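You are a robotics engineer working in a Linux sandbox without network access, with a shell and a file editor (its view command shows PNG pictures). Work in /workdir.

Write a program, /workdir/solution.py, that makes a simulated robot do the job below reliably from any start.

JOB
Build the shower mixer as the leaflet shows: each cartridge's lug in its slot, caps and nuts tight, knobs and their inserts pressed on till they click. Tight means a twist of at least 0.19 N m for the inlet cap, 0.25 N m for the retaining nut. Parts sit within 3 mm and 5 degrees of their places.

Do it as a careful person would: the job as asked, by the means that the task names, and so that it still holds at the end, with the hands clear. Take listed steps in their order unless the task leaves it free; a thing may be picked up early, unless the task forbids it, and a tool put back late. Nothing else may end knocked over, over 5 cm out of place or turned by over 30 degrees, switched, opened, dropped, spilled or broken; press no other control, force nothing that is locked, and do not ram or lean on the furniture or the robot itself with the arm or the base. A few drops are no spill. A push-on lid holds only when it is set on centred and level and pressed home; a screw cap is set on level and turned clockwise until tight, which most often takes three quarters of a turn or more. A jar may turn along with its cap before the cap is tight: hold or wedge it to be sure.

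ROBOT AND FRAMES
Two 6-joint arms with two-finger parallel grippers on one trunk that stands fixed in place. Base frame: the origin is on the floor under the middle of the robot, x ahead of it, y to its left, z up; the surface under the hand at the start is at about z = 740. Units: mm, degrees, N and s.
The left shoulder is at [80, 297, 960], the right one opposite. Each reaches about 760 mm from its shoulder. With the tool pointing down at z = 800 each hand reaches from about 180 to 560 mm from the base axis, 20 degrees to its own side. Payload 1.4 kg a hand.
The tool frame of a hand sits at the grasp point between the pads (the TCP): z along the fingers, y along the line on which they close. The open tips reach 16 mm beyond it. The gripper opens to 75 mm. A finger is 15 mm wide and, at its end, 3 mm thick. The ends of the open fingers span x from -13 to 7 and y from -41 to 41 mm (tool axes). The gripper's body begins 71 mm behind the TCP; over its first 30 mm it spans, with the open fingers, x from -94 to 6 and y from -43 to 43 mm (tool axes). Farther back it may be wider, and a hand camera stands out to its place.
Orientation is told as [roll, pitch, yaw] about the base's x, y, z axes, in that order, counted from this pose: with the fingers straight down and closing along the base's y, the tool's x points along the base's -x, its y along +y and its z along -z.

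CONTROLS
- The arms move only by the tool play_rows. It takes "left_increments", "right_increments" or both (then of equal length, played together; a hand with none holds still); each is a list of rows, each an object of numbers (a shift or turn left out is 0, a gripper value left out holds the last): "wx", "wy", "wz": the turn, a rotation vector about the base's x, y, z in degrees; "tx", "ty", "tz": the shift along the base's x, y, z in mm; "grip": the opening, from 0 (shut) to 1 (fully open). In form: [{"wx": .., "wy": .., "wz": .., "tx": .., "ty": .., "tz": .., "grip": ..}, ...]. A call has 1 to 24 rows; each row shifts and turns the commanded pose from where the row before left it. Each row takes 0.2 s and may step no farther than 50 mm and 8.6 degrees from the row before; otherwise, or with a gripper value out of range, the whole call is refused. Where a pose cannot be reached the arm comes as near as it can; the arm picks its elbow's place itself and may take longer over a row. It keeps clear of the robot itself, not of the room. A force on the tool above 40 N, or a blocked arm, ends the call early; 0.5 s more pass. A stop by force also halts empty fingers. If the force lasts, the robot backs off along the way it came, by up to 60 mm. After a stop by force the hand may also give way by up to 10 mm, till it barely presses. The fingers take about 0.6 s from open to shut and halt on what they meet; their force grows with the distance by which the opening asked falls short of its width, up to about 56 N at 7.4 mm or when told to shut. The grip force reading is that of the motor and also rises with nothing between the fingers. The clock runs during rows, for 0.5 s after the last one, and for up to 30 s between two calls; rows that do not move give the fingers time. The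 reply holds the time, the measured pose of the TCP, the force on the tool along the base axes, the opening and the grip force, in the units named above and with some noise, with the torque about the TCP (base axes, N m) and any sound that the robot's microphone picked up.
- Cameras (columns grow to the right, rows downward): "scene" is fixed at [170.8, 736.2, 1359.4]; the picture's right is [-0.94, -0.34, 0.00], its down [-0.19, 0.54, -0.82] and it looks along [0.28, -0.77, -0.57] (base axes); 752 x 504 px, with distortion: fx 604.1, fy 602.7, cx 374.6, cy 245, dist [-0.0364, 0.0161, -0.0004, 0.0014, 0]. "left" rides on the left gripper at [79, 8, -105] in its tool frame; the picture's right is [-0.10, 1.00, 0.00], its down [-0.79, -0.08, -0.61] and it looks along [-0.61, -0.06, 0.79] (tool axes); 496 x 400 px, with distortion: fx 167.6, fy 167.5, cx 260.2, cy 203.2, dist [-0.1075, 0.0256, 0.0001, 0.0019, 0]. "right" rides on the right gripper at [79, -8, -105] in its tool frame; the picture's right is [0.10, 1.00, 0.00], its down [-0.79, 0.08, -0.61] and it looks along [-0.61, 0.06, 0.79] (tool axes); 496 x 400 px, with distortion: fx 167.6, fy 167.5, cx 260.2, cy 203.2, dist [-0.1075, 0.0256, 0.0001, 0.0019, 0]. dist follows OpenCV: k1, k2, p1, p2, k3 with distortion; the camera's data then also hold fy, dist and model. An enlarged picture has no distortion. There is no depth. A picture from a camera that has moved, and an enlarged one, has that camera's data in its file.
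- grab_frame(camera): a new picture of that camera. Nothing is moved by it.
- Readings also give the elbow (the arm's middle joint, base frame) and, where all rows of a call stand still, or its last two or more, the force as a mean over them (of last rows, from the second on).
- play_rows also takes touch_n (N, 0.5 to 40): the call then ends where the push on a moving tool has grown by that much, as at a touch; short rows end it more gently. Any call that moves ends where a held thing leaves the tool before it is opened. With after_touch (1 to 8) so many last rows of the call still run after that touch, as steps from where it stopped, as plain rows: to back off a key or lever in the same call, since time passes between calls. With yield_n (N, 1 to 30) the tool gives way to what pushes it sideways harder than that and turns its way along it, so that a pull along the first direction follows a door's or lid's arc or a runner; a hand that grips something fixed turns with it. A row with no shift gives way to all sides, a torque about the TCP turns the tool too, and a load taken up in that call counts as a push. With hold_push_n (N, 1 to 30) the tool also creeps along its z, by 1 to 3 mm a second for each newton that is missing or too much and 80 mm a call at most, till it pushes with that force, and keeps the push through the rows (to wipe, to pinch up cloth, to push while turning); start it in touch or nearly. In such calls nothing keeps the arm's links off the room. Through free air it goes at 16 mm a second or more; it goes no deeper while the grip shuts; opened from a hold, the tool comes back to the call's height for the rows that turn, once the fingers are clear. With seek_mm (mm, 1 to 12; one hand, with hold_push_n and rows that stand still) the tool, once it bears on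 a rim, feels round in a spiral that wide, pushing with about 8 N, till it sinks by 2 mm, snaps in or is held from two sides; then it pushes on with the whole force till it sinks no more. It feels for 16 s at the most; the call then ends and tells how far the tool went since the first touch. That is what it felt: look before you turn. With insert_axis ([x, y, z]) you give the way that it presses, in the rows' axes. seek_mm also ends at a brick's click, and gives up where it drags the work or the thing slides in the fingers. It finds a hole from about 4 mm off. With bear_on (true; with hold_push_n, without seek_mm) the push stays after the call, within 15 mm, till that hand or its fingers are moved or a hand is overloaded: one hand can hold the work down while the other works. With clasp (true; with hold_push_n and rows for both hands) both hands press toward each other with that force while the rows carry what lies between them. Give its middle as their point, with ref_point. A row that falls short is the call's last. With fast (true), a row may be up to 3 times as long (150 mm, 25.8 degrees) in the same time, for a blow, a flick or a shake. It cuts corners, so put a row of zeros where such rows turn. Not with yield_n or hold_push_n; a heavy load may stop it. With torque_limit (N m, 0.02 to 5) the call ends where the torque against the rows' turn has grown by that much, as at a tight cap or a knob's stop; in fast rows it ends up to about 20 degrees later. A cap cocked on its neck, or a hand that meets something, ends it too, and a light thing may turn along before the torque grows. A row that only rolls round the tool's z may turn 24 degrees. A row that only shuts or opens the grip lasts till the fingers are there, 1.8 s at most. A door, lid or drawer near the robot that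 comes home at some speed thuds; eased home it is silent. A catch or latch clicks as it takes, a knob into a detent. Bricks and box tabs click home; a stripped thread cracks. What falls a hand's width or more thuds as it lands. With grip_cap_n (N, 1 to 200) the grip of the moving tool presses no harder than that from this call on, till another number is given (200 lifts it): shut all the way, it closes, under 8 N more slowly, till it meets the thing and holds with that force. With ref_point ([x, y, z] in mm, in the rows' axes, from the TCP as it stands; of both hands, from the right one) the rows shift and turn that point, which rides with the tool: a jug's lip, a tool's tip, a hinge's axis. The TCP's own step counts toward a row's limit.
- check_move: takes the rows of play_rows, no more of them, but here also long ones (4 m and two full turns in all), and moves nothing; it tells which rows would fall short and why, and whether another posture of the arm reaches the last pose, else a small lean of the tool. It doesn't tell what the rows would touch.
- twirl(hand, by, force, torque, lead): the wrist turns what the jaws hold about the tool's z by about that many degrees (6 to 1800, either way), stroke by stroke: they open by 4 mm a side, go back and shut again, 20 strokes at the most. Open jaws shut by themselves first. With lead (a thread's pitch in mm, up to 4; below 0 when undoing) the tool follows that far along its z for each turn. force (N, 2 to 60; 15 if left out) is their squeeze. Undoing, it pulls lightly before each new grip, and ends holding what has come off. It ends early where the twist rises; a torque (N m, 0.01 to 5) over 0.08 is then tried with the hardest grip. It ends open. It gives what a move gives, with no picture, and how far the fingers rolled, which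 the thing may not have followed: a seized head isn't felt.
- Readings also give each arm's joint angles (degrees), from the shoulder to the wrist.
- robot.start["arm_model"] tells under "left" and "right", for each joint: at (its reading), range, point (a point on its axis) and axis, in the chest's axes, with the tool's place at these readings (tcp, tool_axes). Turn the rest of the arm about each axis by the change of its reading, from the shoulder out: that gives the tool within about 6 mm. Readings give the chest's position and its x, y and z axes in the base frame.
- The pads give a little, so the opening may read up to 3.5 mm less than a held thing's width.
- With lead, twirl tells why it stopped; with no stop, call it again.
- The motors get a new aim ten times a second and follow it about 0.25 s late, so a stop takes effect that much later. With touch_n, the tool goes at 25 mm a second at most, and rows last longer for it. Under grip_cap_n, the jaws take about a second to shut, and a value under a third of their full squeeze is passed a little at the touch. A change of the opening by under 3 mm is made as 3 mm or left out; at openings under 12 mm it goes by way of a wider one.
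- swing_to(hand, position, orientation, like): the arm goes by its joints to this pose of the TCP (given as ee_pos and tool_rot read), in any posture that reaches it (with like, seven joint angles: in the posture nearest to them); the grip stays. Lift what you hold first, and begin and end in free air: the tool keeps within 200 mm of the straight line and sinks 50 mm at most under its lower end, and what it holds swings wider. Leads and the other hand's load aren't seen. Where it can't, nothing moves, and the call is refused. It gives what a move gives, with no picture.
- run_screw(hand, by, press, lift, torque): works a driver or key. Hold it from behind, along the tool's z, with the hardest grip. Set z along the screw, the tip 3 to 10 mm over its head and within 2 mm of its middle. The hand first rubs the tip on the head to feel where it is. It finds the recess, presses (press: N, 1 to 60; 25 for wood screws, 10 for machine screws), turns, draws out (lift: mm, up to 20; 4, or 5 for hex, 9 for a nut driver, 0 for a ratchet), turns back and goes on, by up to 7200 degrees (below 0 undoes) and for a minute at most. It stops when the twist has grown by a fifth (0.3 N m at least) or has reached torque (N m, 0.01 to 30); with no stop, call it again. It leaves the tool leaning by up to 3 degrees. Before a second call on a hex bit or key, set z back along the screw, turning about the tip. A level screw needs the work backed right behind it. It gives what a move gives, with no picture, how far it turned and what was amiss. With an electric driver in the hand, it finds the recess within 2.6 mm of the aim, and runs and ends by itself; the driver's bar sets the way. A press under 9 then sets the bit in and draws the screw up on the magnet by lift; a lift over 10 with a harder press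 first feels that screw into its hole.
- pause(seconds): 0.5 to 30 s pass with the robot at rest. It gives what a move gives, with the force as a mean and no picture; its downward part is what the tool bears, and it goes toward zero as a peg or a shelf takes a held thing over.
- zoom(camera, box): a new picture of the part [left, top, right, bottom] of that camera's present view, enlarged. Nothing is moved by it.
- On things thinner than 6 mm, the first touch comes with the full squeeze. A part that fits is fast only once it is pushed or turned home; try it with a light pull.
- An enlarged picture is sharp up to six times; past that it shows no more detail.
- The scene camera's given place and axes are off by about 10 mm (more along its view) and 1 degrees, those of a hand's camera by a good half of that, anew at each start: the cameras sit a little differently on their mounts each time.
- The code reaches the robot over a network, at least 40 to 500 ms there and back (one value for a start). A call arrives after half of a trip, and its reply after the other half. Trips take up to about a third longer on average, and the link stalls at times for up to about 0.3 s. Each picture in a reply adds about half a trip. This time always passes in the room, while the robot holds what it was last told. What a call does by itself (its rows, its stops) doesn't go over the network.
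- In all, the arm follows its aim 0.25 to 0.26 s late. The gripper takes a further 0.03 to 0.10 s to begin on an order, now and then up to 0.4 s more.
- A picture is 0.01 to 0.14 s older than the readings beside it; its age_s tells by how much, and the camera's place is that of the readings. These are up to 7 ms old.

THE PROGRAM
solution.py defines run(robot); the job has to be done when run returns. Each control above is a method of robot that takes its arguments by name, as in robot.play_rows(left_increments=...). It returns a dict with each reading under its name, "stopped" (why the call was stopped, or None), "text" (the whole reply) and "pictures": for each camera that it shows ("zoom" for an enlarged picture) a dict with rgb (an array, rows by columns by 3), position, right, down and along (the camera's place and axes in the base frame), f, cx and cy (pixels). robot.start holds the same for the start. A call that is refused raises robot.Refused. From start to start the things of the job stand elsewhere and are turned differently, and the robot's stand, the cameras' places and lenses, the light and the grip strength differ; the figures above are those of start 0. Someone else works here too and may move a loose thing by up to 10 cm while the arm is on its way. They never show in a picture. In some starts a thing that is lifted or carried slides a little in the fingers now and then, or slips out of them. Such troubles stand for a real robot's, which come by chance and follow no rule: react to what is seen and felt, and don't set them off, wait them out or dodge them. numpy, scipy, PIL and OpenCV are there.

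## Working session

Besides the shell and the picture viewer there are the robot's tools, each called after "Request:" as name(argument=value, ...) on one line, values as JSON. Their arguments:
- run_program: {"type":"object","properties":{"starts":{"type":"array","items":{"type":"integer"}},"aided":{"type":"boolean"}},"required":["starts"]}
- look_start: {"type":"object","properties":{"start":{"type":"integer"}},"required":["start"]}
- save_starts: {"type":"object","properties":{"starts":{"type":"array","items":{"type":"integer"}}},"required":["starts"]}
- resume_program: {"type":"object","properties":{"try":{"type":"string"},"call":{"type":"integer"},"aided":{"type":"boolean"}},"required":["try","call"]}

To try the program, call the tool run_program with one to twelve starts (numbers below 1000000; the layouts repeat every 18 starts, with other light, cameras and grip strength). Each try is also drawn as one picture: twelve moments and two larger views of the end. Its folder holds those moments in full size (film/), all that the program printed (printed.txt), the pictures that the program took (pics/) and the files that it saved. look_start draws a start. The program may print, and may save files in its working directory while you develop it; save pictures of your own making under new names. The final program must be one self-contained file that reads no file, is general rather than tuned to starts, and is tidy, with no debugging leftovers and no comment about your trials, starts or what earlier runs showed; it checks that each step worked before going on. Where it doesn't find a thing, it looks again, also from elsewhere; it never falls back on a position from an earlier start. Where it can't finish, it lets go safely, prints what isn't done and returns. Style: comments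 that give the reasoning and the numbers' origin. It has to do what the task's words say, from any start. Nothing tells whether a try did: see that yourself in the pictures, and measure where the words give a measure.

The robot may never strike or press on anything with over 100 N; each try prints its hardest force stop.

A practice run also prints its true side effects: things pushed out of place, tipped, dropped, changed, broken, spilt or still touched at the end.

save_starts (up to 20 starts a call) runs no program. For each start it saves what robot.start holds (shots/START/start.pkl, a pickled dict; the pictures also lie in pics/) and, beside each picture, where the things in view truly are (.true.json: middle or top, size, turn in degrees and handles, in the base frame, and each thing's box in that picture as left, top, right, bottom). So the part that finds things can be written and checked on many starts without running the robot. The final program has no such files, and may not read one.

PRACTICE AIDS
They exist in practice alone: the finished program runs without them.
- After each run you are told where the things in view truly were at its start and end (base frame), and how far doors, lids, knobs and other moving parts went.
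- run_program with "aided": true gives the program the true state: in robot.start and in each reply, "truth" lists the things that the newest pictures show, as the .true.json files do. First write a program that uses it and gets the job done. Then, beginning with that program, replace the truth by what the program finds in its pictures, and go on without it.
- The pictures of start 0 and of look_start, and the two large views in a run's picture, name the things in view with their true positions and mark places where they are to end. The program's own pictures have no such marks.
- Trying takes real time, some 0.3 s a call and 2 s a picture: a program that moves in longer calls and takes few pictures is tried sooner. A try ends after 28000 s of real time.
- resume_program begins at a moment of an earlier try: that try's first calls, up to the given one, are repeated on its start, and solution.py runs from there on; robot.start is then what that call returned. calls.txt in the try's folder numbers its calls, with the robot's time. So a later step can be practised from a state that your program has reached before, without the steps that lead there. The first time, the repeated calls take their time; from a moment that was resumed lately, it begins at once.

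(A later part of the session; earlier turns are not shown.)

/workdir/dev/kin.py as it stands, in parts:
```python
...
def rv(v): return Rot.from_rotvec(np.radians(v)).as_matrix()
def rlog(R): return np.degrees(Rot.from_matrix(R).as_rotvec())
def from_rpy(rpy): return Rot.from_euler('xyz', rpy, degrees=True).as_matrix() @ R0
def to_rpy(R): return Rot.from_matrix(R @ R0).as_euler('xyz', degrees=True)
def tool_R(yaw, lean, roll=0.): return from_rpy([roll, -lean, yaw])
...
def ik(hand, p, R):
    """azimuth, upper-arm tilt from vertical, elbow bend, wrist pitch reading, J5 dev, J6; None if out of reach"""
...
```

```bash
cd /workdir; cat > dev/mot.py <<'EOF'
import pickle, cv2, time
LOG = open('log.txt', 'w')
def log(*a):
    print(*[np.round(x, 2).tolist() if isinstance(x, (np.ndarray, float)) else x for x in a], file=LOG, flush=True)
class Arm:
    def __init__(s, robot, hand):
        s.robot, s.hand = robot, hand
        s.read(robot.start); s.cp, s.cR = s.p.copy(), s.R.copy()
    def read(s, r):
        h = s.hand; s.r = r
        if h + '_ee_pos' not in r: r = s.robot.play_rows(**{h + '_increments': [{}]})
        s.p = np.array(r[h + '_ee_pos']); s.R = from_rpy(r[h + '_tool_rot'])
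        s.F = np.array(r[h + '_wrist_force']); s.T = np.array(r[h + '_torque']); s.w = r[h + '_width']; s.gf = r[h + '_gripper_force']; s.q = np.array(r[h + '_joint angles'])
    def play(s, rows, **kw):
        r = s.robot.play_rows(**{s.hand + '_increments': rows}, **kw); s.read(r)
        if r['stopped']: log('STOP', r['stopped']); s.cp, s.cR = s.p.copy(), s.R.copy()
        return r
    def rows(s, p, R, step=40., turn=8.):
        d = p - s.cp; w = rlog(R @ s.cR.T)
        n = max(1, int(np.ceil(max(np.linalg.norm(d) / step, np.linalg.norm(w) / turn))))
        s.cp, s.cR = np.array(p, float), R.copy()
        return [dict(zip(('tx', 'ty', 'tz', 'wx', 'wy', 'wz'), map(float, np.r_[d, w] / n)))] * n
    def go(s, p, R=None, step=40., turn=8., tail=1, **kw):
        rows = s.rows(np.array(p, float), s.cR if R is None else R, step, turn) + [{}] * tail
        while rows:
            r = s.play(rows[:24], **kw); rows = rows[24:]
            if r['stopped']: break
        return r
    def settle(s, p, R, n=3, tol=0.7):
        p = np.array(p, float); s.go(p, R)
        for i in range(n):
            e = p - s.p; w = rlog(R @ s.R.T)
            if np.linalg.norm(e) < tol and np.linalg.norm(w) < 0.5: break
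            s.go(s.cp + e, rv(w) @ s.cR)
    def grip(s, g, **kw): return s.play([{'grip': float(g)}], **kw)
SHOTS = []
def shot(robot, cam, box=None, **extra):
    r = robot.zoom(camera=cam, box=[int(round(b)) for b in box]) if box is not None else robot.grab_frame(camera=cam)
    p = dict(r['pictures']['zoom' if box is not None else cam]); p['truth'] = r.get('truth'); p['cam'] = cam; p['box'] = box; p.update(extra)
    SHOTS.append(p); pickle.dump(SHOTS, open('shots.pkl', 'wb'))
    return p
def project(c, P):
    d = np.atleast_2d(P) - c['position']; z = d @ c['along']; x = d @ c['right'] / z; y = d @ c['down'] / z
    if 'dist' in c:
        k1, k2, p1, p2, k3 = c['dist']; r2 = x * x + y * y; g = 1 + k1 * r2 + k2 * r2 * r2 + k3 * r2 ** 3
        x, y = x * g + 2 * p1 * x * y + p2 * (r2 + 2 * x * x), y * g + p1 * (r2 + 2 * y * y) + 2 * p2 * x * y
    return np.stack([c['cx'] + c['f'] * x, c['cy'] + c.get('fy', c['f']) * y], 1)
EOF
cat > dev/mk.sh <<'EOF'
#!/bin/bash
# joins the given pieces into solution.py
cd /workdir; cat "$@" > solution.py; python3 -m py_compile solution.py && echo built
EOF
chmod +x dev/mk.sh
cat > dev/e1.py <<'EOF'
def run(robot):
    L = Arm(robot, 'left'); Rr = Arm(robot, 'right')
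    t0 = time.time()
    for p, yaw, lean in [((440, 160, 900), -20, 0), ((500, 100, 880), -25, 15), ((545, 90, 850), -25, 25), ((540, 50, 860), 0, 30), ((520, 130, 850), -70, 10)]:
        L.settle(p, tool_R(yaw, lean))
        log(L.p, to_rpy(L.R), L.q, L.F, time.time() - t0)
        c = shot(robot, 'left', p=L.p, R=L.R, q=L.q)
        u = project(c, np.array([555., 50, 790]))[0]
        shot(robot, 'left', [max(0, u[0] - 124), u[1] - 100, u[0] + 124, u[1] + 100], p=L.p, R=L.R, q=L.q)
        log(time.time() - t0)
    L.go((400, 330, 950), tool_R(0, 0))
    shot(robot, 'scene', [225, 225, 350, 309])
    shot(robot, 'scene', [225, 260, 350, 344])
    shot(robot, 'scene', [260, 190, 385, 274])
EOF
dev/mk.sh dev/kin.py dev/mot.py dev/e1.py
```

```text
built
```

Request:
run_program(starts=[0], aided=true)

```text
start 0: the program ran to its end; ended at 28 s after 34 calls; force stops 0; side effects: none; picture: runs/005_start0/film.png
truly, at the start (base frame, mm): check valve middle [393.0, 251.0, 748.0], turned -77.0 degrees; inlet filter middle [314.0, 142.0, 747.0], turned 10.0 degrees; check valve middle [501.0, -183.0, 748.0], turned 107.0 degrees; inlet filter middle [382.0, -52.0, 747.0], turned -11.0 degrees; thermostatic cartridge middle [360.0, 203.0, 780.0], turned -5.0 degrees; trim sleeve middle [585.0, 321.0, 761.0], turned -146.0 degrees; diverter cartridge middle [639.0, 24.0, 774.0], turned 0.0 degrees; trim sleeve middle [640.0, -227.0, 761.0], turned -32.0 degrees; temperature stop ring middle [632.0, 219.0, 745.0], turned 90.0 degrees; face plate middle [450.0, 52.0, 744.0], turned 90.0 degrees; inlet cap middle [353.0, -111.0, 750.0], turned -145.0 degrees; inlet cap middle [370.0, -6.0, 750.0], turned -165.0 degrees; retaining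 nut middle [566.0, 241.0, 746.0], turned -91.0 degrees; temperature knob middle [469.0, 274.0, 756.0], turned 125.0 degrees; knob insert middle [370.0, 306.0, 748.0], turned 172.0 degrees; retaining nut middle [344.0, -197.0, 746.0], turned 71.0 degrees
truly, at the end (base frame, mm): check valve middle [393.0, 251.0, 748.0], turned -77.0 degrees; inlet filter middle [314.0, 142.0, 747.0], turned 10.0 degrees; check valve middle [501.0, -183.0, 748.0], turned 107.0 degrees; inlet filter middle [382.0, -52.0, 747.0], turned -11.0 degrees; thermostatic cartridge middle [360.0, 203.0, 780.0], turned -5.0 degrees; trim sleeve middle [585.0, 321.0, 761.0], turned -146.0 degrees; diverter cartridge middle [639.0, 24.0, 774.0], turned 0.0 degrees; trim sleeve middle [640.0, -227.0, 761.0], turned -32.0 degrees; temperature stop ring middle [632.0, 219.0, 745.0], turned 90.0 degrees; face plate middle [450.0, 52.0, 744.0], turned 90.0 degrees; inlet cap middle [353.0, -111.0, 750.0], turned -145.0 degrees; inlet cap middle [370.0, -6.0, 750.0], turned -165.0 degrees; retaining nut middle [566.0, 241.0, 746.0], turned -91.0 degrees; temperature knob middle [469.0, 274.0, 756.0], turned 125.0 degrees; knob insert middle [370.0, 306.0, 748.0], turned 172.0 degrees; retaining nut middle [344.0, -197.0, 746.0], turned 71.0 degrees
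```

```bash
cd /workdir; ls runs/005_start0 runs/005_start0/pics; cat runs/005_start0/log.txt; cat > dev/mont.py <<'EOF'
import sys, cv2, numpy as np
def mont(ims, cols, out, h=None):
    if h: ims=[cv2.resize(i,(int(round(i.shape[1]*h/i.shape[0])),h),interpolation=cv2.INTER_AREA) for i in ims]
    H=max(i.shape[0] for i in ims); W=max(i.shape[1] for i in ims)
    rows=(len(ims)+cols-1)//cols; m=np.zeros((rows*H,cols*W,3),np.uint8)
    for k,i in enumerate(ims): m[k//cols*H:k//cols*H+i.shape[0],k%cols*W:k%cols*W+i.shape[1]]=i
    cv2.imwrite(out,m)
if __name__=='__main__':
    # mont.py out cols height files...
    ims=[cv2.imread(f) for f in sys.argv[4:]]
    ims=[cv2.rotate(i,cv2.ROTATE_180) if i.shape[1]==496 else i for i in ims]
    mont(ims,int(sys.argv[2]),sys.argv[1],int(sys.argv[3]) or None)
EOF
python3 dev/mont.py tmp/a.png 3 0 $(ls runs/005_start0/pics/0*_{left,zoom}.png | sort | sed -n 2,10p)
```

```text
runs/005_start0:
calls.txt
film
film.png
log.txt
pics
printed.txt
shots.pkl
solution.py

runs/005_start0/pics:
000_left.json
000_left.png
000_right.json
000_right.png
000_scene.json
000_scene.png
005_left.json
005_left.png
006_zoom.json
006_zoom.png
012_left.json
012_left.png
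013_zoom.json
013_zoom.png
019_left.json
019_left.png
020_zoom.json
020_zoom.png
026_left.json
026_left.png
027_zoom.json
027_zoom.png
033_left.json
033_left.png
034_zoom.json
034_zoom.png
036_zoom.json
036_zoom.png
037_zoom.json
037_zoom.png
039_zoom.json
039_zoom.png
[440.7, 159.3, 900.6] [0.2, 0.0, -20.2] [20.3, 42.4, 0.0, 64.5, 73.1, 90.2, 0.2] [-0.9, 0.7, -0.3] 3.32
4.94
[501.0, 99.2, 879.7] [0.0, -15.2, -25.0] [24.5, 46.8, 0.0, 61.0, 57.0, 89.8, -0.5] [0.9, 0.7, 0.6] 8.45
10.14
[545.8, 89.3, 849.4] [0.1, -24.9, -25.3] [23.4, 49.4, 0.0, 64.9, 40.9, 89.3, -1.7] [1.0, -0.1, -0.5] 13.49
15.32
[539.6, 49.6, 858.2] [0.1, -30.0, 0.1] [30.0, 49.3, 0.0, 64.0, 40.2, 104.6, 26.7] [0.1, 0.4, -1.1] 19.63
21.84
[521.0, 130.7, 848.7] [-0.3, -10.0, -70.1] [21.4, 56.7, 0.0, 49.5, 67.3, 82.4, -48.3] [-2.5, 1.1, 0.2] 27.1
29.18
```

View /workdir/tmp/a.png

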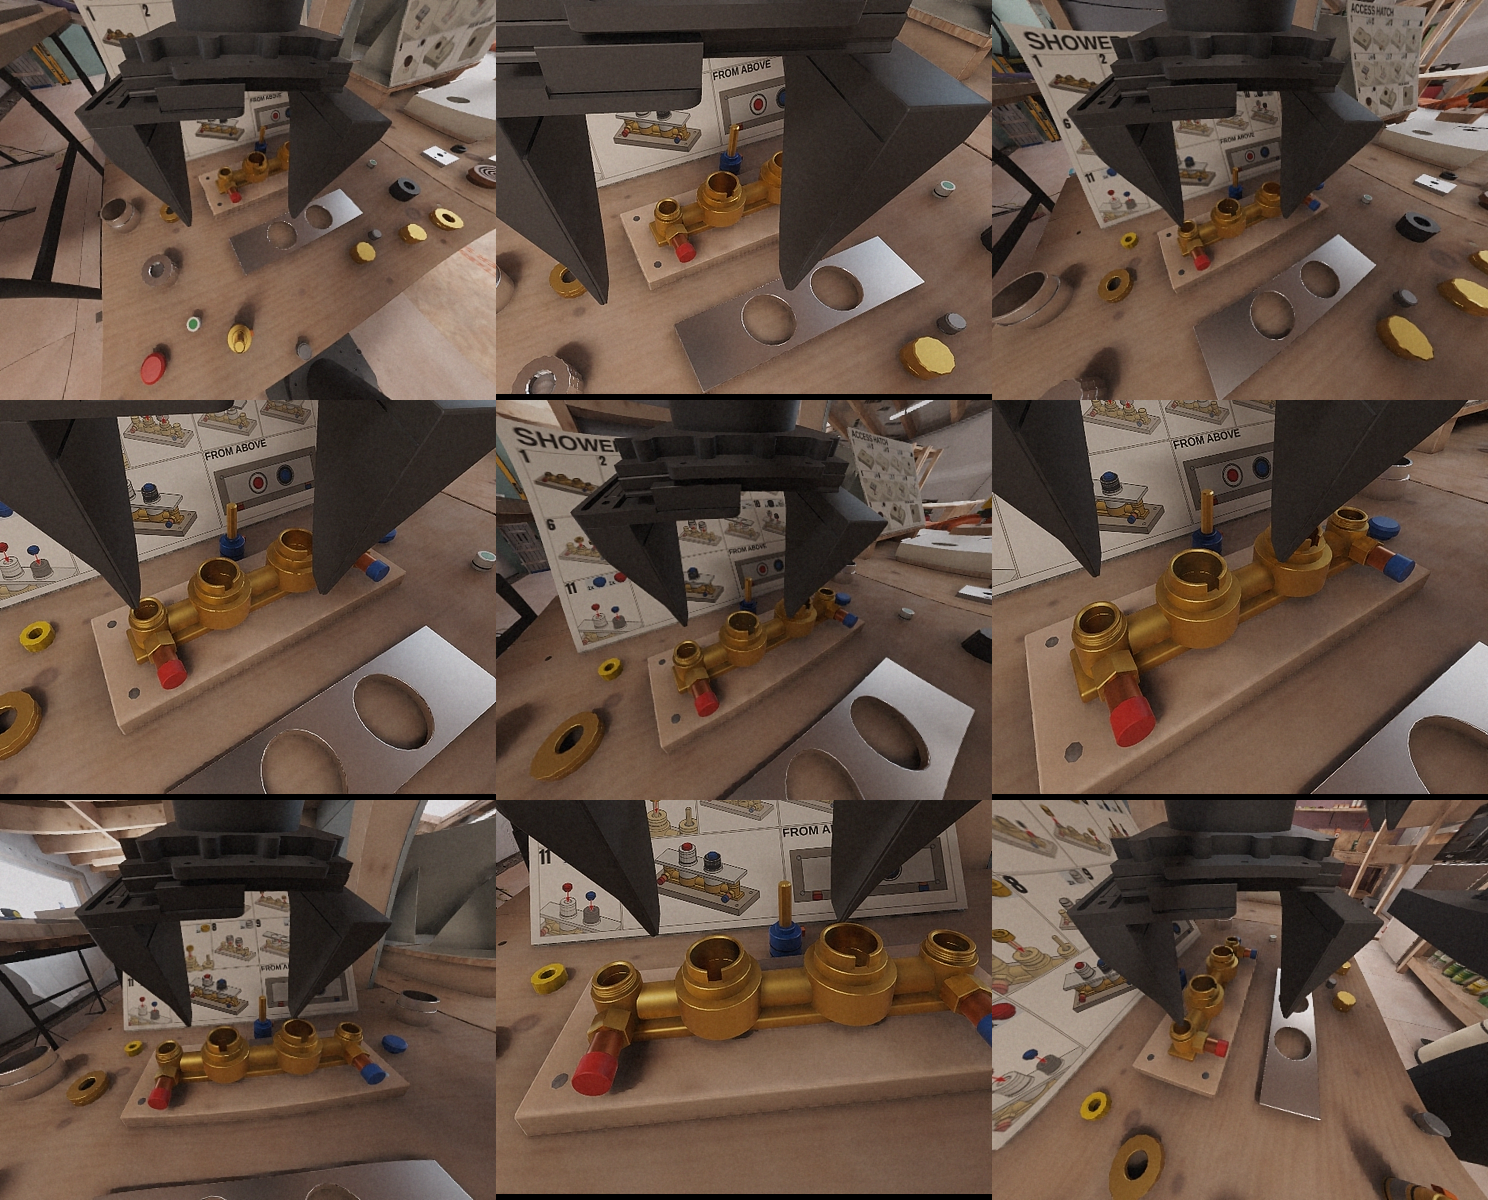

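```bash
cd /workdir; cat > dev/e2.py <<'EOF'
def run(robot):
    L = Arm(robot, 'left'); Rr = Arm(robot, 'right')
    L.go((250, 480, 1000), tool_R(40, 0)); Rr.go((250, -480, 1000), tool_R(-40, 0))
    c = shot(robot, 'scene')
    for t in c['truth']:
        if 'box' in t:
            b = t['box']; u, v = (b[0] + b[2]) / 2, (b[1] + b[3]) / 2
            w = max(125, (b[2] - b[0]) * 1.2); h = w * 504 / 752
            u = np.clip(u, w / 2, 752 - w / 2); v = np.clip(v, h / 2, 504 - h / 2)
            shot(robot, 'scene', [u - w / 2, v - h / 2, u + w / 2, v + h / 2], name=t['name'], thing=t)
EOF
dev/mk.sh dev/kin.py dev/mot.py dev/e2.py
```

```text
built
```

Request:
run_program(starts=[1], aided=true)

```text
start 1: the program ran to its end; ended at 5 s after 3 calls; force stops 0; side effects: none; picture: runs/006_start1/film.png
truly, at the start (base frame, mm): check valve middle [587.0, -49.0, 748.0], turned -37.0 degrees; inlet filter middle [295.0, 68.0, 747.0], turned -144.0 degrees; check valve middle [505.0, 279.0, 748.0], turned -19.0 degrees; inlet filter middle [358.0, 154.0, 747.0], turned 105.0 degrees; thermostatic cartridge middle [617.0, 290.0, 780.0], turned 101.0 degrees; trim sleeve middle [322.0, 253.0, 761.0], turned -141.0 degrees; diverter cartridge middle [349.0, -132.0, 774.0], turned 76.0 degrees; trim sleeve middle [418.0, -178.0, 761.0], turned -86.0 degrees; temperature stop ring middle [316.0, 4.0, 745.0], turned -165.0 degrees; face plate middle [417.0, 5.0, 744.0], turned -90.0 degrees; inlet cap middle [368.0, -267.0, 750.0], turned -32.0 degrees; inlet cap middle [326.0, -67.0, 750.0], turned 88.0 degrees; retaining nut middle [592.0, 228.0, 746.0], turned 86.0 degrees; temperature knob middle [446.0, 242.0, 756.0], turned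 83.0 degrees; knob insert middle [357.0, 114.0, 748.0], turned 2.0 degrees; retaining nut middle [440.0, -240.0, 746.0], turned 85.0 degrees
truly, at the end (base frame, mm): check valve middle [587.0, -49.0, 748.0], turned -37.0 degrees; inlet filter middle [295.0, 68.0, 747.0], turned -144.0 degrees; check valve middle [505.0, 279.0, 748.0], turned -19.0 degrees; inlet filter middle [358.0, 154.0, 747.0], turned 105.0 degrees; thermostatic cartridge middle [617.0, 290.0, 780.0], turned 101.0 degrees; trim sleeve middle [322.0, 253.0, 761.0], turned -141.0 degrees; diverter cartridge middle [349.0, -132.0, 774.0], turned 76.0 degrees; trim sleeve middle [418.0, -178.0, 761.0], turned -86.0 degrees; temperature stop ring middle [316.0, 4.0, 745.0], turned -165.0 degrees; face plate middle [417.0, 5.0, 744.0], turned -90.0 degrees; inlet cap middle [368.0, -267.0, 750.0], turned -32.0 degrees; inlet cap middle [326.0, -67.0, 750.0], turned 88.0 degrees; retaining nut middle [592.0, 228.0, 746.0], turned 86.0 degrees; temperature knob middle [446.0, 242.0, 756.0], turned 83.0 degrees; knob insert middle [357.0, 114.0, 748.0], turned 2.0 degrees; retaining nut middle [440.0, -240.0, 746.0], turned 85.0 degrees
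```

```bash
cd /workdir; python3 -c "
import pickle; s=pickle.load(open('runs/006_start1/shots.pkl','rb')); print(len(s), s[0]['truth'][0])"
cat > dev/e2.py <<'EOF'
def run(robot):
    L = Arm(robot, 'left'); Rr = Arm(robot, 'right')
    L.go((250, 480, 1000), tool_R(40, 0)); Rr.go((330, -150, 1050), tool_R(20, 10))
    c = shot(robot, 'scene')
    for t in c['truth']:
        u, v = project(c, np.array(t['centre']))[0]
        w = 125; h = w * 504 / 752
        u = np.clip(u, w / 2, 752 - w / 2); v = np.clip(v, h / 2, 504 - h / 2)
        shot(robot, 'scene', [u - w / 2, v - h / 2, u + w / 2, v + h / 2], name=t['name'], thing=t)
EOF
dev/mk.sh dev/kin.py dev/mot.py dev/e2.py
```

```text
1 {'name': 'check valve', 'centre': [587.0, -49.0, 748.0], 'size': [16.0, 16.0, 15.0], 'yaw': -37.0, 'tilt': 0, 'foot_top_z': [740.0, 755.0]}
built
```

Request:
run_program(starts=[1], aided=true)

```text
start 1: the program ran to its end; ended at 7 s after 19 calls; force stops 0; side effects: none; picture: runs/007_start1/film.png
truly, at the start (base frame, mm): check valve middle [587.0, -49.0, 748.0], turned -37.0 degrees; inlet filter middle [295.0, 68.0, 747.0], turned -144.0 degrees; check valve middle [505.0, 279.0, 748.0], turned -19.0 degrees; inlet filter middle [358.0, 154.0, 747.0], turned 105.0 degrees; thermostatic cartridge middle [617.0, 290.0, 780.0], turned 101.0 degrees; trim sleeve middle [322.0, 253.0, 761.0], turned -141.0 degrees; diverter cartridge middle [349.0, -132.0, 774.0], turned 76.0 degrees; trim sleeve middle [418.0, -178.0, 761.0], turned -86.0 degrees; temperature stop ring middle [316.0, 4.0, 745.0], turned -165.0 degrees; face plate middle [417.0, 5.0, 744.0], turned -90.0 degrees; inlet cap middle [368.0, -267.0, 750.0], turned -32.0 degrees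; inlet cap middle [326.0, -67.0, 750.0], turned 88.0 degrees; retaining nut middle [592.0, 228.0, 746.0], turned 86.0 degrees; temperature knob middle [446.0, 242.0, 756.0], turned 83.0 degrees; knob insert middle [357.0, 114.0, 748.0], turned 2.0 degrees; retaining nut middle [440.0, -240.0, 746.0], turned 85.0 degrees
truly, at the end (base frame, mm): check valve middle [587.0, -49.0, 748.0], turned -37.0 degrees; inlet filter middle [295.0, 68.0, 747.0], turned -144.0 degrees; check valve middle [505.0, 279.0, 748.0], turned -19.0 degrees; inlet filter middle [358.0, 154.0, 747.0], turned 105.0 degrees; thermostatic cartridge middle [617.0, 290.0, 780.0], turned 101.0 degrees; trim sleeve middle [322.0, 253.0, 761.0], turned -141.0 degrees; diverter cartridge middle [349.0, -132.0, 774.0], turned 76.0 degrees; trim sleeve middle [418.0, -178.0, 761.0], turned -86.0 degrees; temperature stop ring middle [316.0, 4.0, 745.0], turned -165.0 degrees; face plate middle [417.0, 5.0, 744.0], turned -90.0 degrees; inlet cap middle [368.0, -267.0, 750.0], turned -32.0 degrees; inlet cap middle [326.0, -67.0, 750.0], turned 88.0 degrees; retaining nut middle [592.0, 228.0, 746.0], turned 86.0 degrees; temperature knob middle [446.0, 242.0, 756.0], turned 83.0 degrees; knob insert middle [357.0, 114.0, 748.0], turned 2.0 degrees; retaining nut middle [440.0, -240.0, 746.0], turned 85.0 degrees
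```

```bash
cd /workdir; cat > tmp/t2.py <<'EOF'
import pickle, sys, cv2, numpy as np
sys.path.insert(0,'dev'); from mont import mont
S=pickle.load(open(sys.argv[1]+'/shots.pkl','rb'))[1:]
ims=[]
for s in S:
    d=np.array(s['thing']['centre'])-s['position']; u=s['cx']+s['f']*(d@s['right'])/(d@s['along']); v=s['cy']+s['f']*(d@s['down'])/(d@s['along'])
    im=cv2.getRectSubPix(np.ascontiguousarray(s['rgb'][:,:,::-1]),(380,380),(376,251))
    cv2.putText(im,s['name']+' %d'%s['thing']['yaw'],(3,15),0,.5,(0,255,255)); ims.append(im)
mont(ims,4,'tmp/a.png')
EOF
python3 tmp/t2.py runs/007_start1
```

```text
(no output)
```

View /workdir/tmp/a.png

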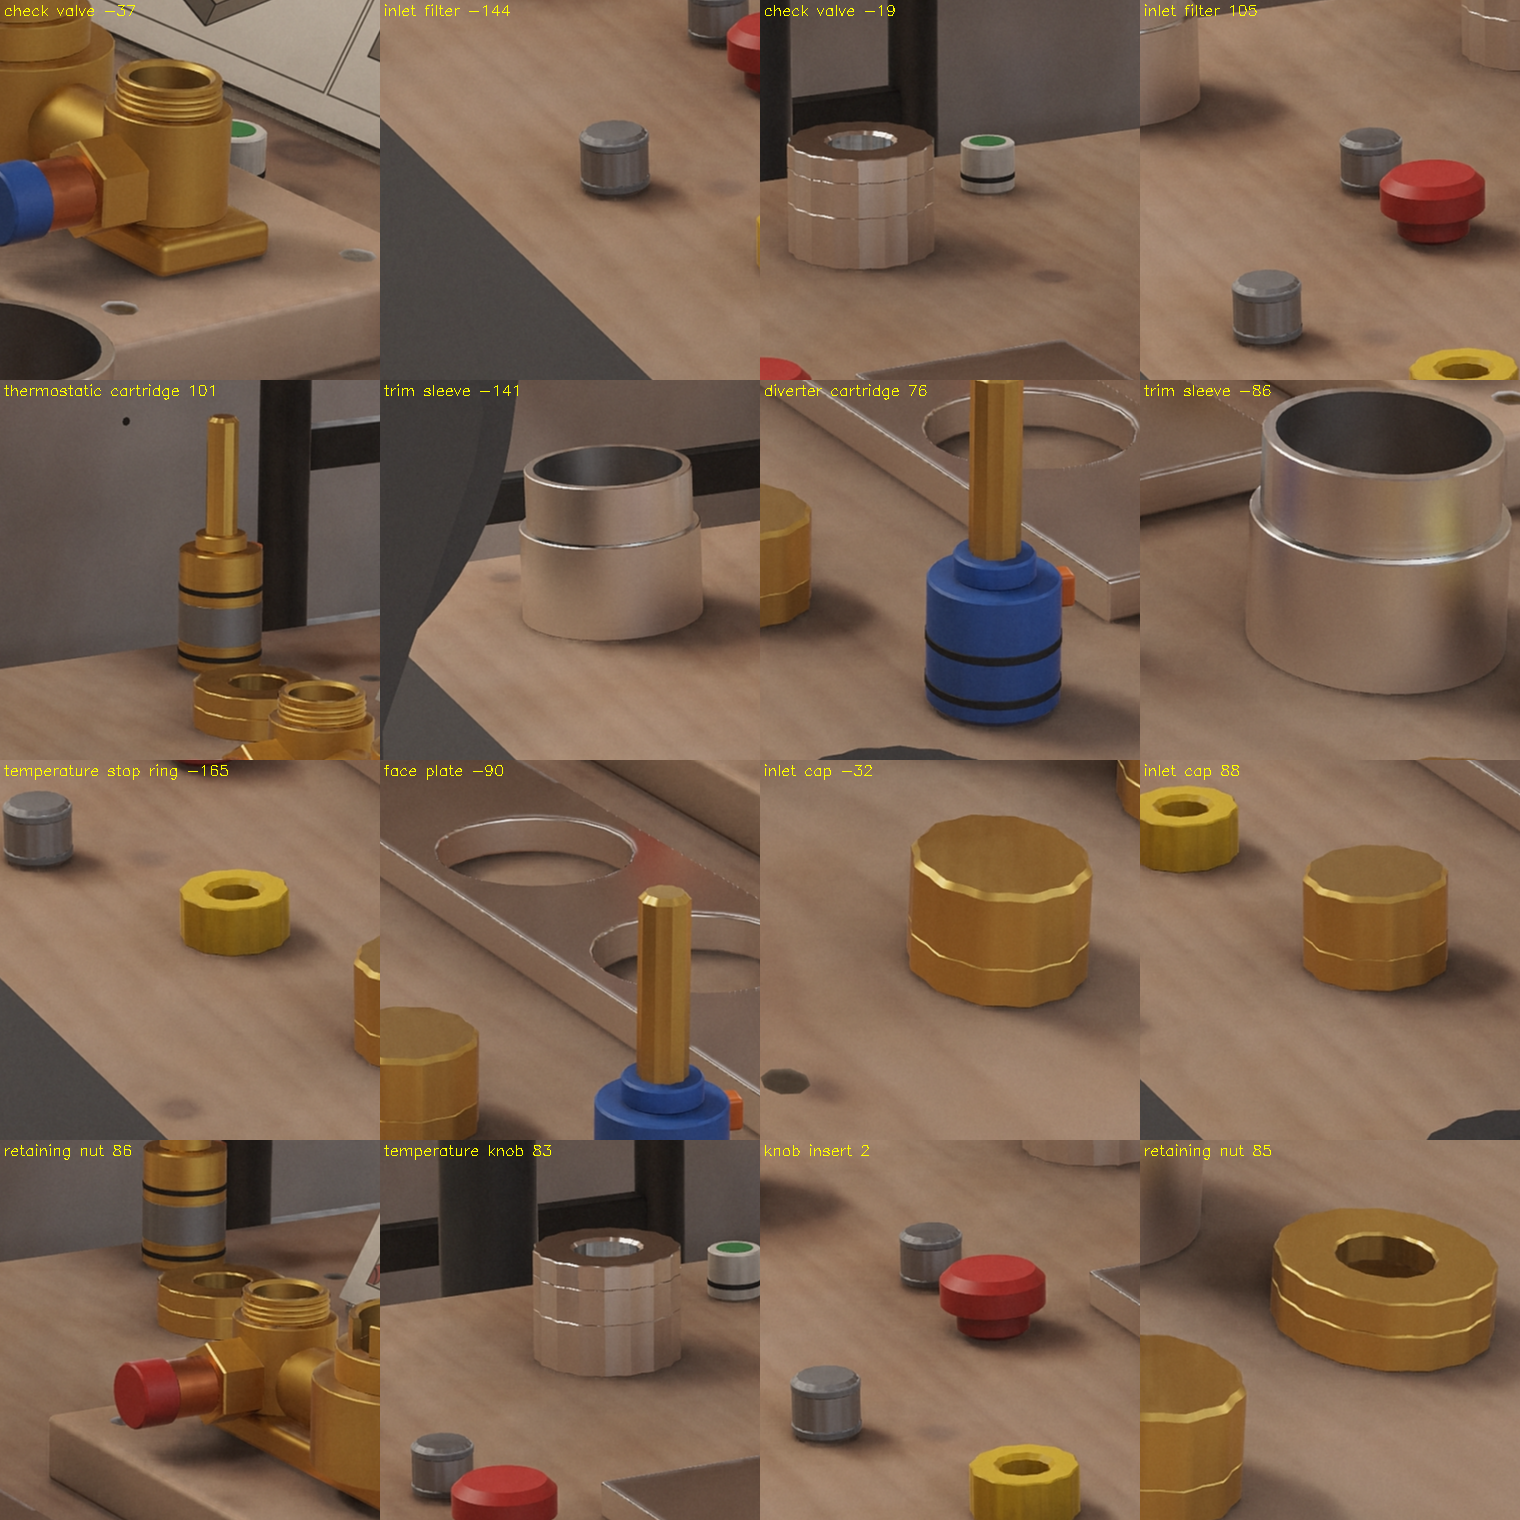

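```bash
cd /workdir; cat >> dev/mot.py <<'EOF'
def zbox(c, P, k):
    u = project(c, np.array(P, float))[0]; H, W = c['rgb'].shape[:2]; w, h = W / k / 2, H / k / 2
    u = np.clip(u, [w, h], [W - w, H - h]); return [u[0] - w, u[1] - h, u[0] + w, u[1] + h]
EOF
cat > dev/e3.py <<'EOF'
def run(robot):
    L = Arm(robot, 'left'); Rr = Arm(robot, 'right')
    B = np.array([560., 50, 790])
    for A, sg in ((L, 1), (Rr, -1)):
        poses = [((440, 160, 900), -20, 0), ((400, 60, 930), 0, 0), ((500, 100, 880), -25, 15), ((545, 90, 850), -25, 25), ((540, 50, 860), 0, 30), ((520, 130, 850), -70, 10),
                 ((560, 50, 850), -20, 40), ((560, 50, 850), 20, 35), ((480, 0, 850), 30, 20), ((420, 200, 850), -45, 0), ((350, 250, 860), -30, 0), ((330, 50, 860), 0, 0), ((500, 260, 860), -90, 0), ((560, 250, 860), -60, 20), ((450, 50, 980), 0, 20), ((500, 50, 900), -10, 20)]
        for p, yaw, lean in poses:
            p = np.array(p, float); p[1] = 50 + sg * (p[1] - 50) - (0 if sg > 0 else 70); R = tool_R(sg * yaw, lean)
            q = ik(A.hand, p, R)
            if q is None or q[2] < 30 or q[3] > 86: log('skip', p); continue
            A.settle(p, R, n=1)
            log(A.hand, A.p, to_rpy(A.R), A.q, A.F)
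            c = shot(robot, A.hand, p=A.p, R=A.R, q=A.q)
            shot(robot, A.hand, zbox(c, B, 1.6), p=A.p, R=A.R, q=A.q)
            if lean == 30:
                for dy in (-95, -35, 35, 95): shot(robot, A.hand, zbox(c, B + [0, dy, 0], 4.5), p=A.p, R=A.R, q=A.q)
        A.go((350, sg * 350, 950), tool_R(0, 0))
EOF
dev/mk.sh dev/kin.py dev/mot.py dev/e3.py
```

```text
built
```

Request:
run_program(starts=[0], aided=true)

```text
start 0: the program ran to its end; ended at 107 s after 134 calls; force stops 0; side effects: none; picture: runs/008_start0/film.png
truly, at the start (base frame, mm): check valve middle [393.0, 251.0, 748.0], turned -77.0 degrees; inlet filter middle [314.0, 142.0, 747.0], turned 10.0 degrees; check valve middle [501.0, -183.0, 748.0], turned 107.0 degrees; inlet filter middle [382.0, -52.0, 747.0], turned -11.0 degrees; thermostatic cartridge middle [360.0, 203.0, 780.0], turned -5.0 degrees; trim sleeve middle [585.0, 321.0, 761.0], turned -146.0 degrees; diverter cartridge middle [639.0, 24.0, 774.0], turned 0.0 degrees; trim sleeve middle [640.0, -227.0, 761.0], turned -32.0 degrees; temperature stop ring middle [632.0, 219.0, 745.0], turned 90.0 degrees; face plate middle [450.0, 52.0, 744.0], turned 90.0 degrees; inlet cap middle [353.0, -111.0, 750.0], turned -145.0 degrees; inlet cap middle [370.0, -6.0, 750.0], turned -165.0 degrees; retaining nut middle [566.0, 241.0, 746.0], turned -91.0 degrees; temperature knob middle [469.0, 274.0, 756.0], turned 125.0 degrees; knob insert middle [370.0, 306.0, 748.0], turned 172.0 degrees; retaining nut middle [344.0, -197.0, 746.0], turned 71.0 degrees
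truly, at the end (base frame, mm): check valve middle [393.0, 251.0, 748.0], turned -77.0 degrees; inlet filter middle [314.0, 142.0, 747.0], turned 10.0 degrees; check valve middle [501.0, -183.0, 748.0], turned 107.0 degrees; inlet filter middle [382.0, -52.0, 747.0], turned -11.0 degrees; thermostatic cartridge middle [360.0, 203.0, 780.0], turned -5.0 degrees; trim sleeve middle [585.0, 321.0, 761.0], turned -146.0 degrees; diverter cartridge middle [639.0, 24.0, 774.0], turned 0.0 degrees; trim sleeve middle [640.0, -227.0, 761.0], turned -32.0 degrees; temperature stop ring middle [632.0, 219.0, 745.0], turned 90.0 degrees; face plate middle [450.0, 52.0, 744.0], turned 90.0 degrees; inlet cap middle [353.0, -111.0, 750.0], turned -145.0 degrees; inlet cap middle [370.0, -6.0, 750.0], turned -165.0 degrees; retaining nut middle [566.0, 241.0, 746.0], turned -91.0 degrees; temperature knob middle [469.0, 274.0, 756.0], turned 125.0 degrees; knob insert middle [370.0, 306.0, 748.0], turned 172.0 degrees; retaining nut middle [344.0, -197.0, 746.0], turned 71.0 degrees
```

```bash
cd /workdir; cat runs/008_start0/log.txt | cut -c1-60; cat > tmp/t3.py <<'EOF'
import pickle, sys, cv2, numpy as np
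sys.path.insert(0,'dev'); from mont import mont
S=pickle.load(open('runs/008_start0/shots.pkl','rb'))
idx=[i for i,s in enumerate(S) if s['box'] is not None and s['f']>600]
print(idx, len(S))
ims=[cv2.rotate(np.ascontiguousarray(S[i]['rgb'][:,:,::-1]),cv2.ROTATE_180) for i in idx[:4]]
ims=[cv2.resize(cv2.convertScaleAbs(i,alpha=1.4),None,fx=1.5,fy=1.5,interpolation=cv2.INTER_CUBIC) for i in ims]
mont(ims,2,'tmp/a.png')
print(sorted(set(t['name'] for s in S for t in s['truth'])))
for s in S:
    for t in s['truth']:
        if t['name'] in ('diverter knob',) or (t['name']=='knob insert' and t['centre'][1]<200): k=t; print(t); break
    else: continue
    break
EOF
python3 tmp/t3.py
```

```text
left [439.6, 159.4, 900.9] [-0.2, 0.0, -20.0] [20.2, 42.1, 0
left [400.6, 60.0, 931.0] [-0.2, -0.1, 0.0] [31.9, 43.3, 0.0
left [499.0, 100.0, 877.0] [-0.1, -14.6, -25.3] [24.5, 46.9,
left [545.4, 90.1, 848.4] [0.0, -24.9, -25.1] [23.3, 49.2, 0
left [540.2, 50.5, 860.7] [-0.1, -29.9, 0.2] [29.8, 49.1, 0.
left [520.5, 129.6, 849.4] [0.1, -10.0, -70.3] [21.6, 56.3, 
left [559.9, 50.9, 849.4] [-0.1, -40.0, -20.0] [27.4, 43.8, 
left [560.3, 49.0, 848.5] [-0.1, -34.8, 20.3] [31.3, 56.7, 0
left [477.9, 0.4, 849.7] [0.2, -19.6, 29.9] [37.1, 59.2, 0.0
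left [419.5, 200.3, 849.8] [-0.1, 0.2, -45.2] [18.5, 35.9, 0
left [348.8, 249.5, 859.3] [-0.1, 0.4, -30.2] [12.5, 19.7, 0
left [329.9, 50.0, 860.7] [0.0, -0.1, 0.2] [38.5, 32.6, 0.0,
left [501.3, 259.7, 860.9] [0.1, 0.0, -90.2] [10.8, 43.4, 0.
left [564.0, 250.3, 862.4] [0.7, -20.4, -60.4] [4.2, 52.0, 0
left [450.7, 50.6, 982.0] [-0.2, -20.2, 0.3] [33.6, 37.8, 0.
left [501.2, 49.7, 901.5] [-0.4, -20.3, -9.9] [30.1, 47.6, 0
right [441.1, -129.4, 901.3] [0.0, -0.2, 20.3] [23.8, 45.4, 
right [401.2, -28.8, 930.2] [0.1, 0.0, 0.0] [35.1, 49.8, 0.0
right [499.8, -70.3, 878.0] [-0.2, -14.7, 25.0] [27.6, 51.1,
right [544.5, -60.9, 849.4] [0.1, -25.0, 25.0] [26.3, 52.3, 
right [540.6, -19.6, 861.8] [0.3, -30.2, -0.1] [32.7, 53.9, 
right [520.3, -98.7, 852.0] [-0.2, -10.2, 70.2] [24.8, 60.6,
right [559.5, -20.4, 848.0] [-0.6, -39.9, 20.3] [30.7, 47.3,
right [560.0, -20.0, 850.9] [0.3, -34.9, -20.1] [34.0, 63.0,
skip [480.0, 30.0, 850.0]
right [419.6, -170.5, 849.8] [0.0, 0.0, 44.8] [22.3, 38.1, 0
right [350.5, -221.0, 859.2] [-0.2, 0.0, 30.0] [17.2, 21.1, 
right [329.7, -19.2, 860.6] [0.1, 0.1, -0.1] [41.8, 37.0, 0.
right [501.1, -230.7, 860.0] [-0.0, 0.1, 90.1] [14.5, 45.2, 
right [560.7, -220.7, 859.9] [0.0, -20.0, 60.0] [7.6, 52.5, 
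right [450.2, -19.4, 979.6] [-0.1, -19.8, 0.1] [36.8, 45.4, 
right [499.3, -21.2, 899.4] [-0.3, -19.9, 9.8] [33.1, 53.5, 
[10, 11, 12, 13, 46, 47, 48, 49] 70
['check valve', 'diverter cartridge', 'face plate', 'flow knob', 'inlet cap', 'inlet filter', 'knob insert', 'retaining nut', 'temperature knob', 'temperature stop ring', 'thermostatic cartridge', 'trim sleeve']
```

View /workdir/tmp/a.png

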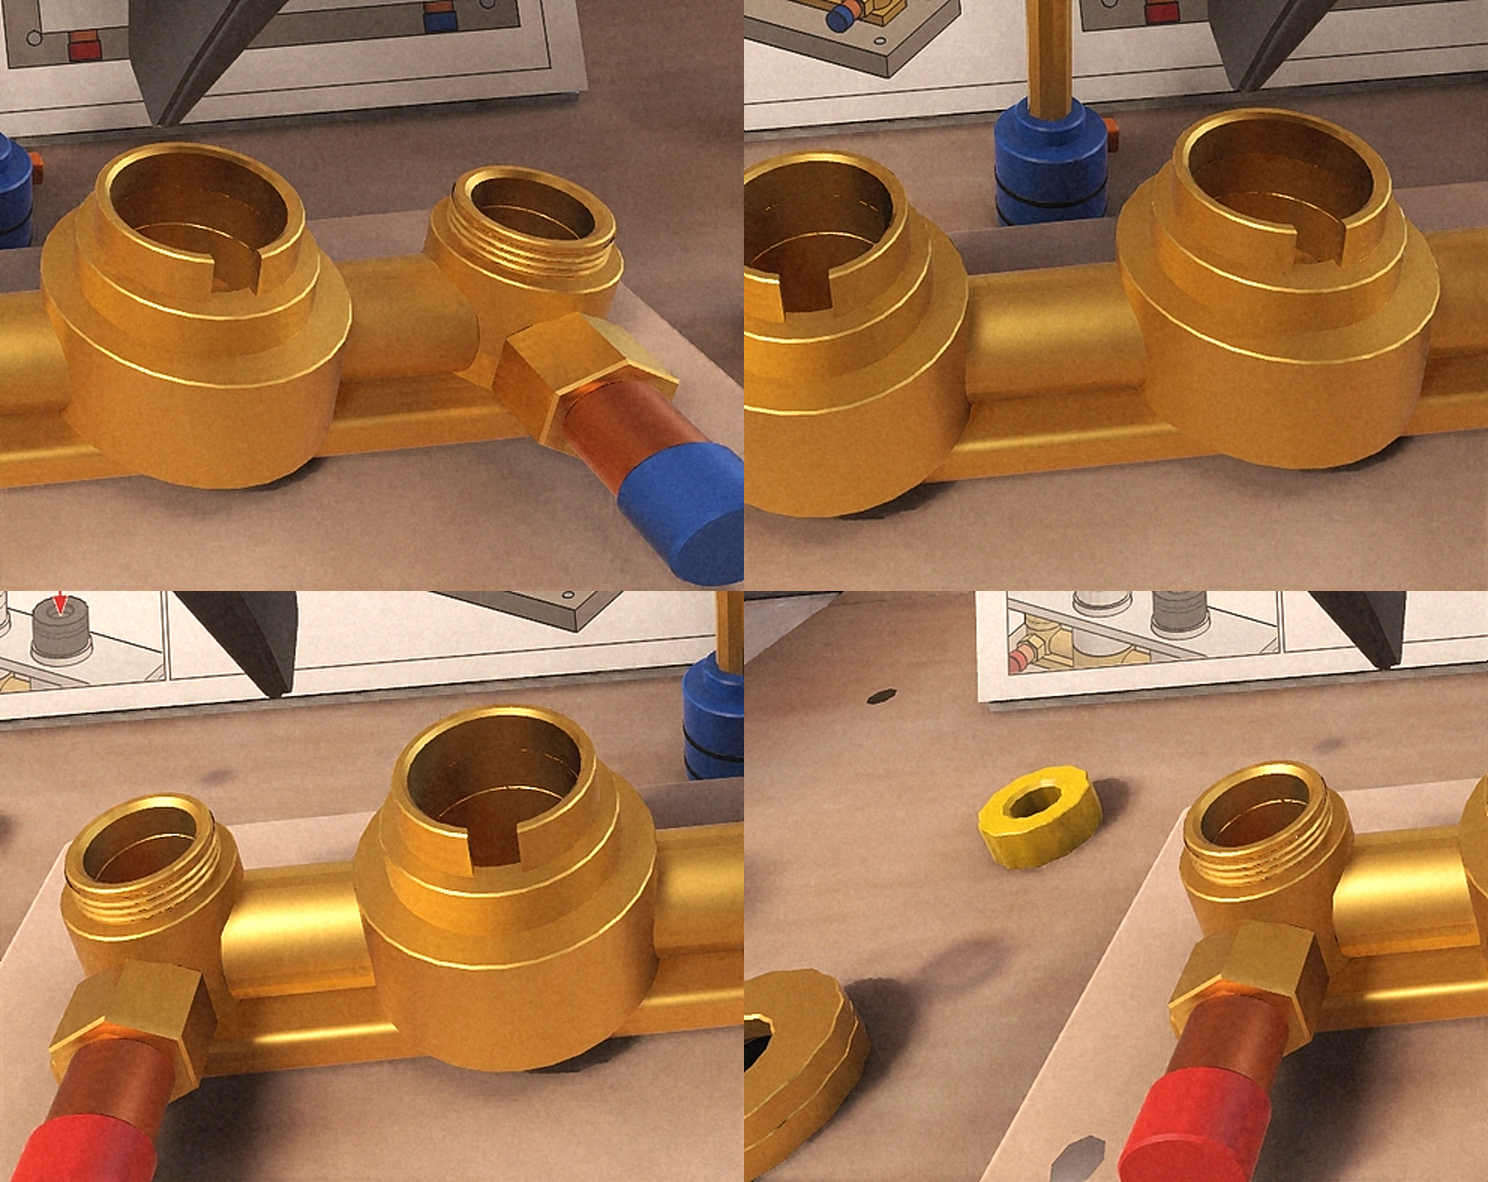

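```bash
cd /workdir; cat > tmp/t4.py <<'EOF'
import pickle, sys, cv2, numpy as np
sys.path.insert(0,'dev'); from mont import mont
exec(open('dev/kin.py').read()); src=open('dev/mot.py').read(); exec(src[src.index('def project'):])
S=pickle.load(open('runs/008_start0/shots.pkl','rb'))
T={}
for s in S:
    for t in s['truth']: T[(t['name'],tuple(t['centre']))]=t
print([t for k,t in T.items() if k[0]=='flow knob' or k[0]=='knob insert'])
ims=[]
for i in (3,9,21,39):
    s=S[i]; im=cv2.resize(cv2.convertScaleAbs(np.ascontiguousarray(s['rgb'][::-1,::-1,::-1]),alpha=1.3),None,fx=1.5,fy=1.5,interpolation=cv2.INTER_CUBIC)
    H,W=s['rgb'].shape[:2]
    for t in T.values():
        P=np.array([*t['centre'][:2],t['foot_top_z'][1]])
        if (P-s['position'])@s['along']<10: continue
        u=project(s,P)[0]; cv2.drawMarker(im,(int((W-1-u[0])*1.5),int((H-1-u[1])*1.5)),(0,255,0),0,10)
    for x in range(0,744,100): cv2.line(im,(x,0),(x,8),(0,255,255))
    ims.append(im)
mont(ims,2,'tmp/a.png')
EOF
python3 tmp/t4.py
```

```text
[{'name': 'knob insert', 'centre': [370.0, 306.0, 748.0], 'size': [26.0, 26.0, 16.0], 'yaw': 172.0, 'tilt': 0, 'foot_top_z': [740.0, 756.0]}, {'name': 'flow knob', 'centre': [420.0, -181.0, 753.0], 'size': [42.0, 42.0, 26.0], 'yaw': 42.0, 'tilt': 0, 'foot_top_z': [740.0, 766.0]}]
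```

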